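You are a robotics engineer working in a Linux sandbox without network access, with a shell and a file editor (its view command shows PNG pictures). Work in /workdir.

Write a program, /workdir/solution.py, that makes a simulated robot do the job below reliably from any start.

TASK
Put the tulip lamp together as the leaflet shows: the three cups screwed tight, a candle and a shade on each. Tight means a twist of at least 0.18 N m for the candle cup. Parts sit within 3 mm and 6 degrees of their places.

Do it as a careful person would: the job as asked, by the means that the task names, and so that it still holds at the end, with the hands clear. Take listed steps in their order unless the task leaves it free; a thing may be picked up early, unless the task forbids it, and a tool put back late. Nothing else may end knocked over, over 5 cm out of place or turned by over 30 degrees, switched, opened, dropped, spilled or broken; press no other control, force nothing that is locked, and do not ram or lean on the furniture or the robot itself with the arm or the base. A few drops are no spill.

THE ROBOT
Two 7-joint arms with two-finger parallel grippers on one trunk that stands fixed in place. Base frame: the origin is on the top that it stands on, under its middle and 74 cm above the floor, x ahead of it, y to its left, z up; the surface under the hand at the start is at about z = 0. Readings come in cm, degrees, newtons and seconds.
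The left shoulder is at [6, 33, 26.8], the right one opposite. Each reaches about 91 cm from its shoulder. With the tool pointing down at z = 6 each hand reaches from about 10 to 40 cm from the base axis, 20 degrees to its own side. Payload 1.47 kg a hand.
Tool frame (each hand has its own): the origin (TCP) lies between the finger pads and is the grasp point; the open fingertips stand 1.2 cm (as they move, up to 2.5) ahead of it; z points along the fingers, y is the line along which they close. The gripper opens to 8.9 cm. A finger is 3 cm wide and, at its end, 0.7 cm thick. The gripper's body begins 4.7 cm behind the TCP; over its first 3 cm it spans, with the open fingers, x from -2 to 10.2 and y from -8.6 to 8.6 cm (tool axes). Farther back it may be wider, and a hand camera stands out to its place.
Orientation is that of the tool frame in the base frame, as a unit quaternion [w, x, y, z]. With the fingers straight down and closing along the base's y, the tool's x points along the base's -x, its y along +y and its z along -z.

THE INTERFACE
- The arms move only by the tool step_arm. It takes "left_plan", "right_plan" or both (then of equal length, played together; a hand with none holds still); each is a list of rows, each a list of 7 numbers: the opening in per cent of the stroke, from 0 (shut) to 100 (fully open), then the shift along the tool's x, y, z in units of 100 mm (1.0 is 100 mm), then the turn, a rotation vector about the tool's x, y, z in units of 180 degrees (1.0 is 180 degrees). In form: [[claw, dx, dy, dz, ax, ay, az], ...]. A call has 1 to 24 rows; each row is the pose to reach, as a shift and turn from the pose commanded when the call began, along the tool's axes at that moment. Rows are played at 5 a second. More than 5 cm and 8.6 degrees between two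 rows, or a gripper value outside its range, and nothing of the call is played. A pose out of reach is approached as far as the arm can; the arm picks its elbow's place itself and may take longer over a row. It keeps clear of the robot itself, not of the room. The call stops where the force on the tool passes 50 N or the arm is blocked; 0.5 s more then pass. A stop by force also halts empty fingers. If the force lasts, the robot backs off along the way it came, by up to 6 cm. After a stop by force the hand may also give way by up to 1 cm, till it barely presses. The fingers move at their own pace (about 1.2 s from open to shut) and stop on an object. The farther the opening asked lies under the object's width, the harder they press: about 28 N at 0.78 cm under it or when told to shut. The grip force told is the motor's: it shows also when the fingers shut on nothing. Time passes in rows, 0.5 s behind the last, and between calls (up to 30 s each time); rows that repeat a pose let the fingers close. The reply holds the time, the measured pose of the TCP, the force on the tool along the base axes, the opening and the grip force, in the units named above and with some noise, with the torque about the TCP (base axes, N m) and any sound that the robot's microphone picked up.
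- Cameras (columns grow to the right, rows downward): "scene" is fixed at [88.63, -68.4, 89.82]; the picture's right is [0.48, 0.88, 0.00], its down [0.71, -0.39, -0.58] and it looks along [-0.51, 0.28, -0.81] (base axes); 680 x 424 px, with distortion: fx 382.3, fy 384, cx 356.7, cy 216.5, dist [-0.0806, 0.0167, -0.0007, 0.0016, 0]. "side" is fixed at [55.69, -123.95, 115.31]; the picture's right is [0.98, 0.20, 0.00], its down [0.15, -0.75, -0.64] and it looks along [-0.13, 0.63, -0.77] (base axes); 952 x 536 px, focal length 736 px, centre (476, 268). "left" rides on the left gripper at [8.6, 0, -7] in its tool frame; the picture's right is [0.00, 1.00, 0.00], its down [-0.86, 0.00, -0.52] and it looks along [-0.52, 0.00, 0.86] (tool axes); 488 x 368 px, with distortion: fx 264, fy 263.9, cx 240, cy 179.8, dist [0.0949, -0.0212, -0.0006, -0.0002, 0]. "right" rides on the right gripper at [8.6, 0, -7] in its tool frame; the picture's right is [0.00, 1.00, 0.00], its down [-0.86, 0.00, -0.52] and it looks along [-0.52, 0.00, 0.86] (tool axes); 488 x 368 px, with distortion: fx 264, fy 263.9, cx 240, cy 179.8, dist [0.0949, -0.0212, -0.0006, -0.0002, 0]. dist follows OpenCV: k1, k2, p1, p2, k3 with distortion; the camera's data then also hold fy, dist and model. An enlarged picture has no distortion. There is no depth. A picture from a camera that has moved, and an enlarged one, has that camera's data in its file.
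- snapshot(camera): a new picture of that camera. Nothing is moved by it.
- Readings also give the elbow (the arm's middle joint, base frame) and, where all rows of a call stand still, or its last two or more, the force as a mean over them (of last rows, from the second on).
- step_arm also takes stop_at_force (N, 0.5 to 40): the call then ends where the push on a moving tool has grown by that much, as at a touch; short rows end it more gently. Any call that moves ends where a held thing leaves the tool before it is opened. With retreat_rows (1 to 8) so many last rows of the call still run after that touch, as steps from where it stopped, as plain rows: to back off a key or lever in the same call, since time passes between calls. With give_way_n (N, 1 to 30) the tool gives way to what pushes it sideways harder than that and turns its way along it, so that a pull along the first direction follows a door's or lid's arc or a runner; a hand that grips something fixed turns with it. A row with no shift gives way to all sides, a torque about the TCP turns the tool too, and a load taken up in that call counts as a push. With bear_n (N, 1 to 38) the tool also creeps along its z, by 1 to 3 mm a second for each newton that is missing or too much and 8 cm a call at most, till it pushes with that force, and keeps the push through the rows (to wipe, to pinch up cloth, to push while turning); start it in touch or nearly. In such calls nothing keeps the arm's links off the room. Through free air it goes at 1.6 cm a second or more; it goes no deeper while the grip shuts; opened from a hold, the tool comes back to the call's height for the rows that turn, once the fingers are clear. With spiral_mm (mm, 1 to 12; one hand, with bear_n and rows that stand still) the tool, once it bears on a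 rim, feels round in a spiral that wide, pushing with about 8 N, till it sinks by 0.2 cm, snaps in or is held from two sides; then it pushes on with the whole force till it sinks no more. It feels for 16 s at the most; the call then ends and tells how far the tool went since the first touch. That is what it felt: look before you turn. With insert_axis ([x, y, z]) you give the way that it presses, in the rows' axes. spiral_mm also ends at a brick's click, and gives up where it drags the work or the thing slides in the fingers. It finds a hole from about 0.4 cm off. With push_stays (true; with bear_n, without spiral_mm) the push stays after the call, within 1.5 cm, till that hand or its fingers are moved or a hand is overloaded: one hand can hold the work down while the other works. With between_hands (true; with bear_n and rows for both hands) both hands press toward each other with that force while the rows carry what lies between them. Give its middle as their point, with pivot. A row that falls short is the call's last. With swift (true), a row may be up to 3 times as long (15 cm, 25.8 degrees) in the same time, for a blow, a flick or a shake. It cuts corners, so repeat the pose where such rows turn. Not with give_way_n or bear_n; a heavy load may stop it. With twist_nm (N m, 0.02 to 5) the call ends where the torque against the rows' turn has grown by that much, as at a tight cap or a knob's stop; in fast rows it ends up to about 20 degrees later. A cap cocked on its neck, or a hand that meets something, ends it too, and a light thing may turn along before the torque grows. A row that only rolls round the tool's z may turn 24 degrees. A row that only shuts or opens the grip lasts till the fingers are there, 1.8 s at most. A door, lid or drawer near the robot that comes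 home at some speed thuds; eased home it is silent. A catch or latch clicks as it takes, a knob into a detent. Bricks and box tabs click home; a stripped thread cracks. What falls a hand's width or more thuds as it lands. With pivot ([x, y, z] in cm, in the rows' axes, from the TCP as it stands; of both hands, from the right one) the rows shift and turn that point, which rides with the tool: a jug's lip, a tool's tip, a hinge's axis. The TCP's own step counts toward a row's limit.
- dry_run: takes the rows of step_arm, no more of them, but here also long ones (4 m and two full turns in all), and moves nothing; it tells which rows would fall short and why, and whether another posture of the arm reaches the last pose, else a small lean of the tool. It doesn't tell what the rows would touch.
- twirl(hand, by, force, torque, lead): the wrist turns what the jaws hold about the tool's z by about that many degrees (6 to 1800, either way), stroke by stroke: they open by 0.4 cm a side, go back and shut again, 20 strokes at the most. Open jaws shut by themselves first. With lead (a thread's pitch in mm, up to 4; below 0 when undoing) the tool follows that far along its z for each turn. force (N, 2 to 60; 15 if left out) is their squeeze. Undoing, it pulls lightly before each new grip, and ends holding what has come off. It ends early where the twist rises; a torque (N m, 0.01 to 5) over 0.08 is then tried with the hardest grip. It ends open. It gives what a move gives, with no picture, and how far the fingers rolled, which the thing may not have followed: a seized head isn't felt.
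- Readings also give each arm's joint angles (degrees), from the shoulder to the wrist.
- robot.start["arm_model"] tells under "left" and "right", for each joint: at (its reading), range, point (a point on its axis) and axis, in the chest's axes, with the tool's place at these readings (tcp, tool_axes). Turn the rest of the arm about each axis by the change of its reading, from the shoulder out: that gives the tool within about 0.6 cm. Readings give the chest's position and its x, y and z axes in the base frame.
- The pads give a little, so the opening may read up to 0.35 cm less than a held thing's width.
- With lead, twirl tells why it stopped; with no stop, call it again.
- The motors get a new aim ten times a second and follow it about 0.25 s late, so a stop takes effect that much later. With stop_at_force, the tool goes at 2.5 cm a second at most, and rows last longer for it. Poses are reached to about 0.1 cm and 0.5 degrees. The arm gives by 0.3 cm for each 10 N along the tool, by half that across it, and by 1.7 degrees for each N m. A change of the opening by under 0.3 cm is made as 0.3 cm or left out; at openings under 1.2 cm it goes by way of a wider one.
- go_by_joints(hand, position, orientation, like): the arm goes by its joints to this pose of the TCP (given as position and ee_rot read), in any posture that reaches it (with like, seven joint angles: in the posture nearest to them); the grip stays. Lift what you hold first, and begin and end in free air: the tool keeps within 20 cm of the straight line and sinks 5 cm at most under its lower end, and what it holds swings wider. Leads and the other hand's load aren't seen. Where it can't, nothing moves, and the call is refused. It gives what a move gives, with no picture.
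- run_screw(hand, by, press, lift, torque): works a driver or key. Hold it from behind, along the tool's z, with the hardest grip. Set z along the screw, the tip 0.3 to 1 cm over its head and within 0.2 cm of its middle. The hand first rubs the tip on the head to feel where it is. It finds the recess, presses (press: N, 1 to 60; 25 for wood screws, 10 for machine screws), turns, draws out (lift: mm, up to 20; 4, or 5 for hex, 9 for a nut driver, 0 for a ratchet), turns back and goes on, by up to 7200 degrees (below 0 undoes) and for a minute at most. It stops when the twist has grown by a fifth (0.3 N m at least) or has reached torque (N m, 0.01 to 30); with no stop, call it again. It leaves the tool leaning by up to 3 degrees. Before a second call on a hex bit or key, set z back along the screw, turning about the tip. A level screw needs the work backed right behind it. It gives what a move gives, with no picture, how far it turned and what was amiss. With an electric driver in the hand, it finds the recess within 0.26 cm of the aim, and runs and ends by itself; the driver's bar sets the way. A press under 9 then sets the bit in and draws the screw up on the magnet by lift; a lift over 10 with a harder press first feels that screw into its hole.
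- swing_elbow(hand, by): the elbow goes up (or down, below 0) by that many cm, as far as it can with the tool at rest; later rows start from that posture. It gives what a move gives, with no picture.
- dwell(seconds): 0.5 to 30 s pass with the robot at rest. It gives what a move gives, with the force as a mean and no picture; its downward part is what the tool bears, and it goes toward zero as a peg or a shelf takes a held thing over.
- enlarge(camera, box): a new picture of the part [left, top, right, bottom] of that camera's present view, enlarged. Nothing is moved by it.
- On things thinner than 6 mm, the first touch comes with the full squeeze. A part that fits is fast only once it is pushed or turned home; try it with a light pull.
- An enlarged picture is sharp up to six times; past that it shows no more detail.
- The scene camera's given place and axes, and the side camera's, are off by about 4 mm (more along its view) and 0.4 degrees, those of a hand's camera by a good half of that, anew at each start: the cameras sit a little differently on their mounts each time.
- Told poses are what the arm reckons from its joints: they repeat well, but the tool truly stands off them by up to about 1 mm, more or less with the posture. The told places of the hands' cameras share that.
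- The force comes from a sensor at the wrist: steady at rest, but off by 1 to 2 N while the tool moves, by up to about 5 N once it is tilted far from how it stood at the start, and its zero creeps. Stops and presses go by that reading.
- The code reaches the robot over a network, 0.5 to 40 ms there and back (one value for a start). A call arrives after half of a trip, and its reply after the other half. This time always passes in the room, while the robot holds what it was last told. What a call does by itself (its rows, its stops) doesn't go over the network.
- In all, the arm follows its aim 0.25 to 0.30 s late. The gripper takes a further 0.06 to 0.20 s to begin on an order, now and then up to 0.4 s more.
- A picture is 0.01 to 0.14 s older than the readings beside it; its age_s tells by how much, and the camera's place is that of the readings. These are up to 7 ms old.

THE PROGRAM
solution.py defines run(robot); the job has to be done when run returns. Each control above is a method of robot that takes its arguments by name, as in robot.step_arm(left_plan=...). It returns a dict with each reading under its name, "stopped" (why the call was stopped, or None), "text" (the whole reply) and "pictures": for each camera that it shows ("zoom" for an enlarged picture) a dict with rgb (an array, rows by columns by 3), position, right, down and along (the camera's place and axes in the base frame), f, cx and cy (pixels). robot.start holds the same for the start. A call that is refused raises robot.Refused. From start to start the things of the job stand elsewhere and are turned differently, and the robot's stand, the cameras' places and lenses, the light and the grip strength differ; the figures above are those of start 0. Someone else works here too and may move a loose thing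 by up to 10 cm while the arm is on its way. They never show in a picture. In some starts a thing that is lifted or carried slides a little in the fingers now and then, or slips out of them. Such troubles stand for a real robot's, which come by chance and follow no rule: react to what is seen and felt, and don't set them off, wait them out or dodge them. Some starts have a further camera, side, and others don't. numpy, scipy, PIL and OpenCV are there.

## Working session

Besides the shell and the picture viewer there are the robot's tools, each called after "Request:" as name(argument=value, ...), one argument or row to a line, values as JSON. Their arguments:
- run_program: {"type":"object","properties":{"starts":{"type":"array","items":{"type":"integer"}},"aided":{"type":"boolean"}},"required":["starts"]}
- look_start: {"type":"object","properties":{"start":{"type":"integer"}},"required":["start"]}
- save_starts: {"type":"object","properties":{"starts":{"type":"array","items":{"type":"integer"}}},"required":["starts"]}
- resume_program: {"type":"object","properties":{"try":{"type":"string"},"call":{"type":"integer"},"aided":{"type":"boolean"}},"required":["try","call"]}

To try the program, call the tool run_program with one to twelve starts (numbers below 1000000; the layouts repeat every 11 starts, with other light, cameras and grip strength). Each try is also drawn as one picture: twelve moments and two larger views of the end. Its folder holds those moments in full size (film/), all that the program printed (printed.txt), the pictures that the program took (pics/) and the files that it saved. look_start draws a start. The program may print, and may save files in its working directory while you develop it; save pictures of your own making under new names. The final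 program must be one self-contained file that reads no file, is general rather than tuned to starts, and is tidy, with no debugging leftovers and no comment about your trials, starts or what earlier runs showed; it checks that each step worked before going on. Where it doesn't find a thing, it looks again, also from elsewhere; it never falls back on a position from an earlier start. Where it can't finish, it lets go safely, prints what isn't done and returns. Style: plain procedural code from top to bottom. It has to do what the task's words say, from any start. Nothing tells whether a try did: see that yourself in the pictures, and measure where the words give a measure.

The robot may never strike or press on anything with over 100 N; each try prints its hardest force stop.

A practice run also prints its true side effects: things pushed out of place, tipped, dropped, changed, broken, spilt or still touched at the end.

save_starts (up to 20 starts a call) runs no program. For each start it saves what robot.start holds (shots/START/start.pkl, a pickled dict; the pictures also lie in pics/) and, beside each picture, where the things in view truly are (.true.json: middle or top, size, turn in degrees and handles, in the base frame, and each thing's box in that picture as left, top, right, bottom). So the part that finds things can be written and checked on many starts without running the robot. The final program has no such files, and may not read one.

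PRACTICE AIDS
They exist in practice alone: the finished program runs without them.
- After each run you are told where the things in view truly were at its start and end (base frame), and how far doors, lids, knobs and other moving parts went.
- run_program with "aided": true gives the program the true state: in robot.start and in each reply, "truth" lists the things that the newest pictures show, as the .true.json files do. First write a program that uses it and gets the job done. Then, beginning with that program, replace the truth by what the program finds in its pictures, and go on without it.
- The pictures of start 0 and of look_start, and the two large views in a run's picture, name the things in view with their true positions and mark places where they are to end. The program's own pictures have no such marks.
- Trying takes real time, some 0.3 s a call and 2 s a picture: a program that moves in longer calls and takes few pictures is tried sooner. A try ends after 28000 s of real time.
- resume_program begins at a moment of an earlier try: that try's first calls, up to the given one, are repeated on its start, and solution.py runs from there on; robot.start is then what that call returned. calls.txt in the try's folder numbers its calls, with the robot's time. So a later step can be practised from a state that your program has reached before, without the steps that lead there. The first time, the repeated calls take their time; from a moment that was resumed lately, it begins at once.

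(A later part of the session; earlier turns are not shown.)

View /tmp/end144.png

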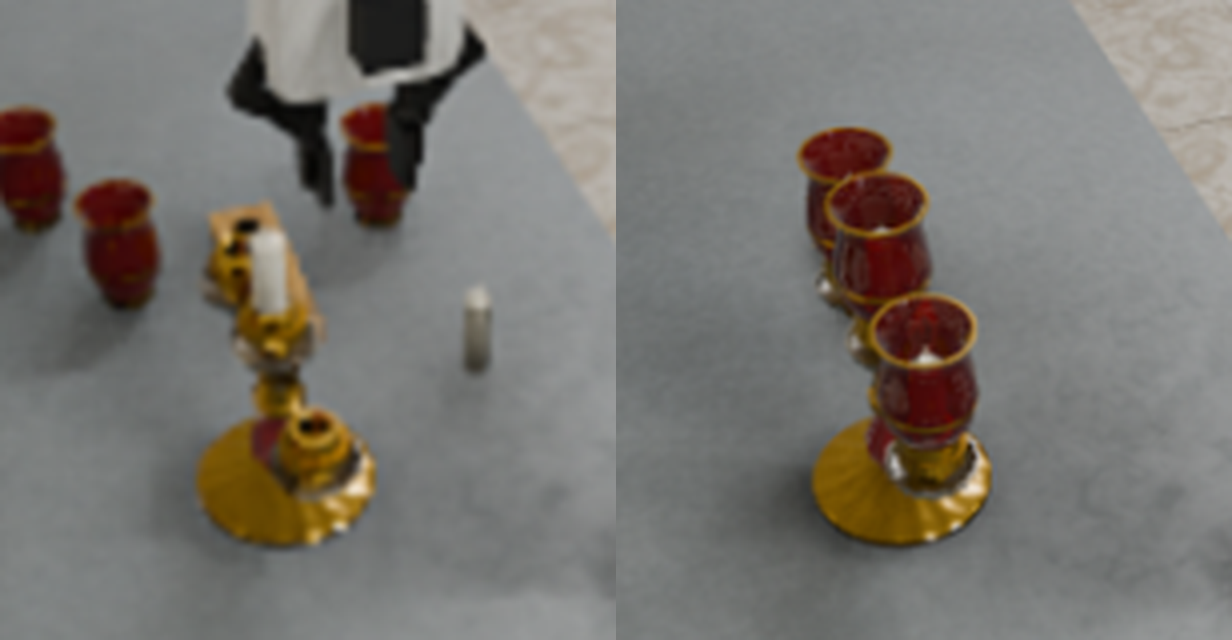

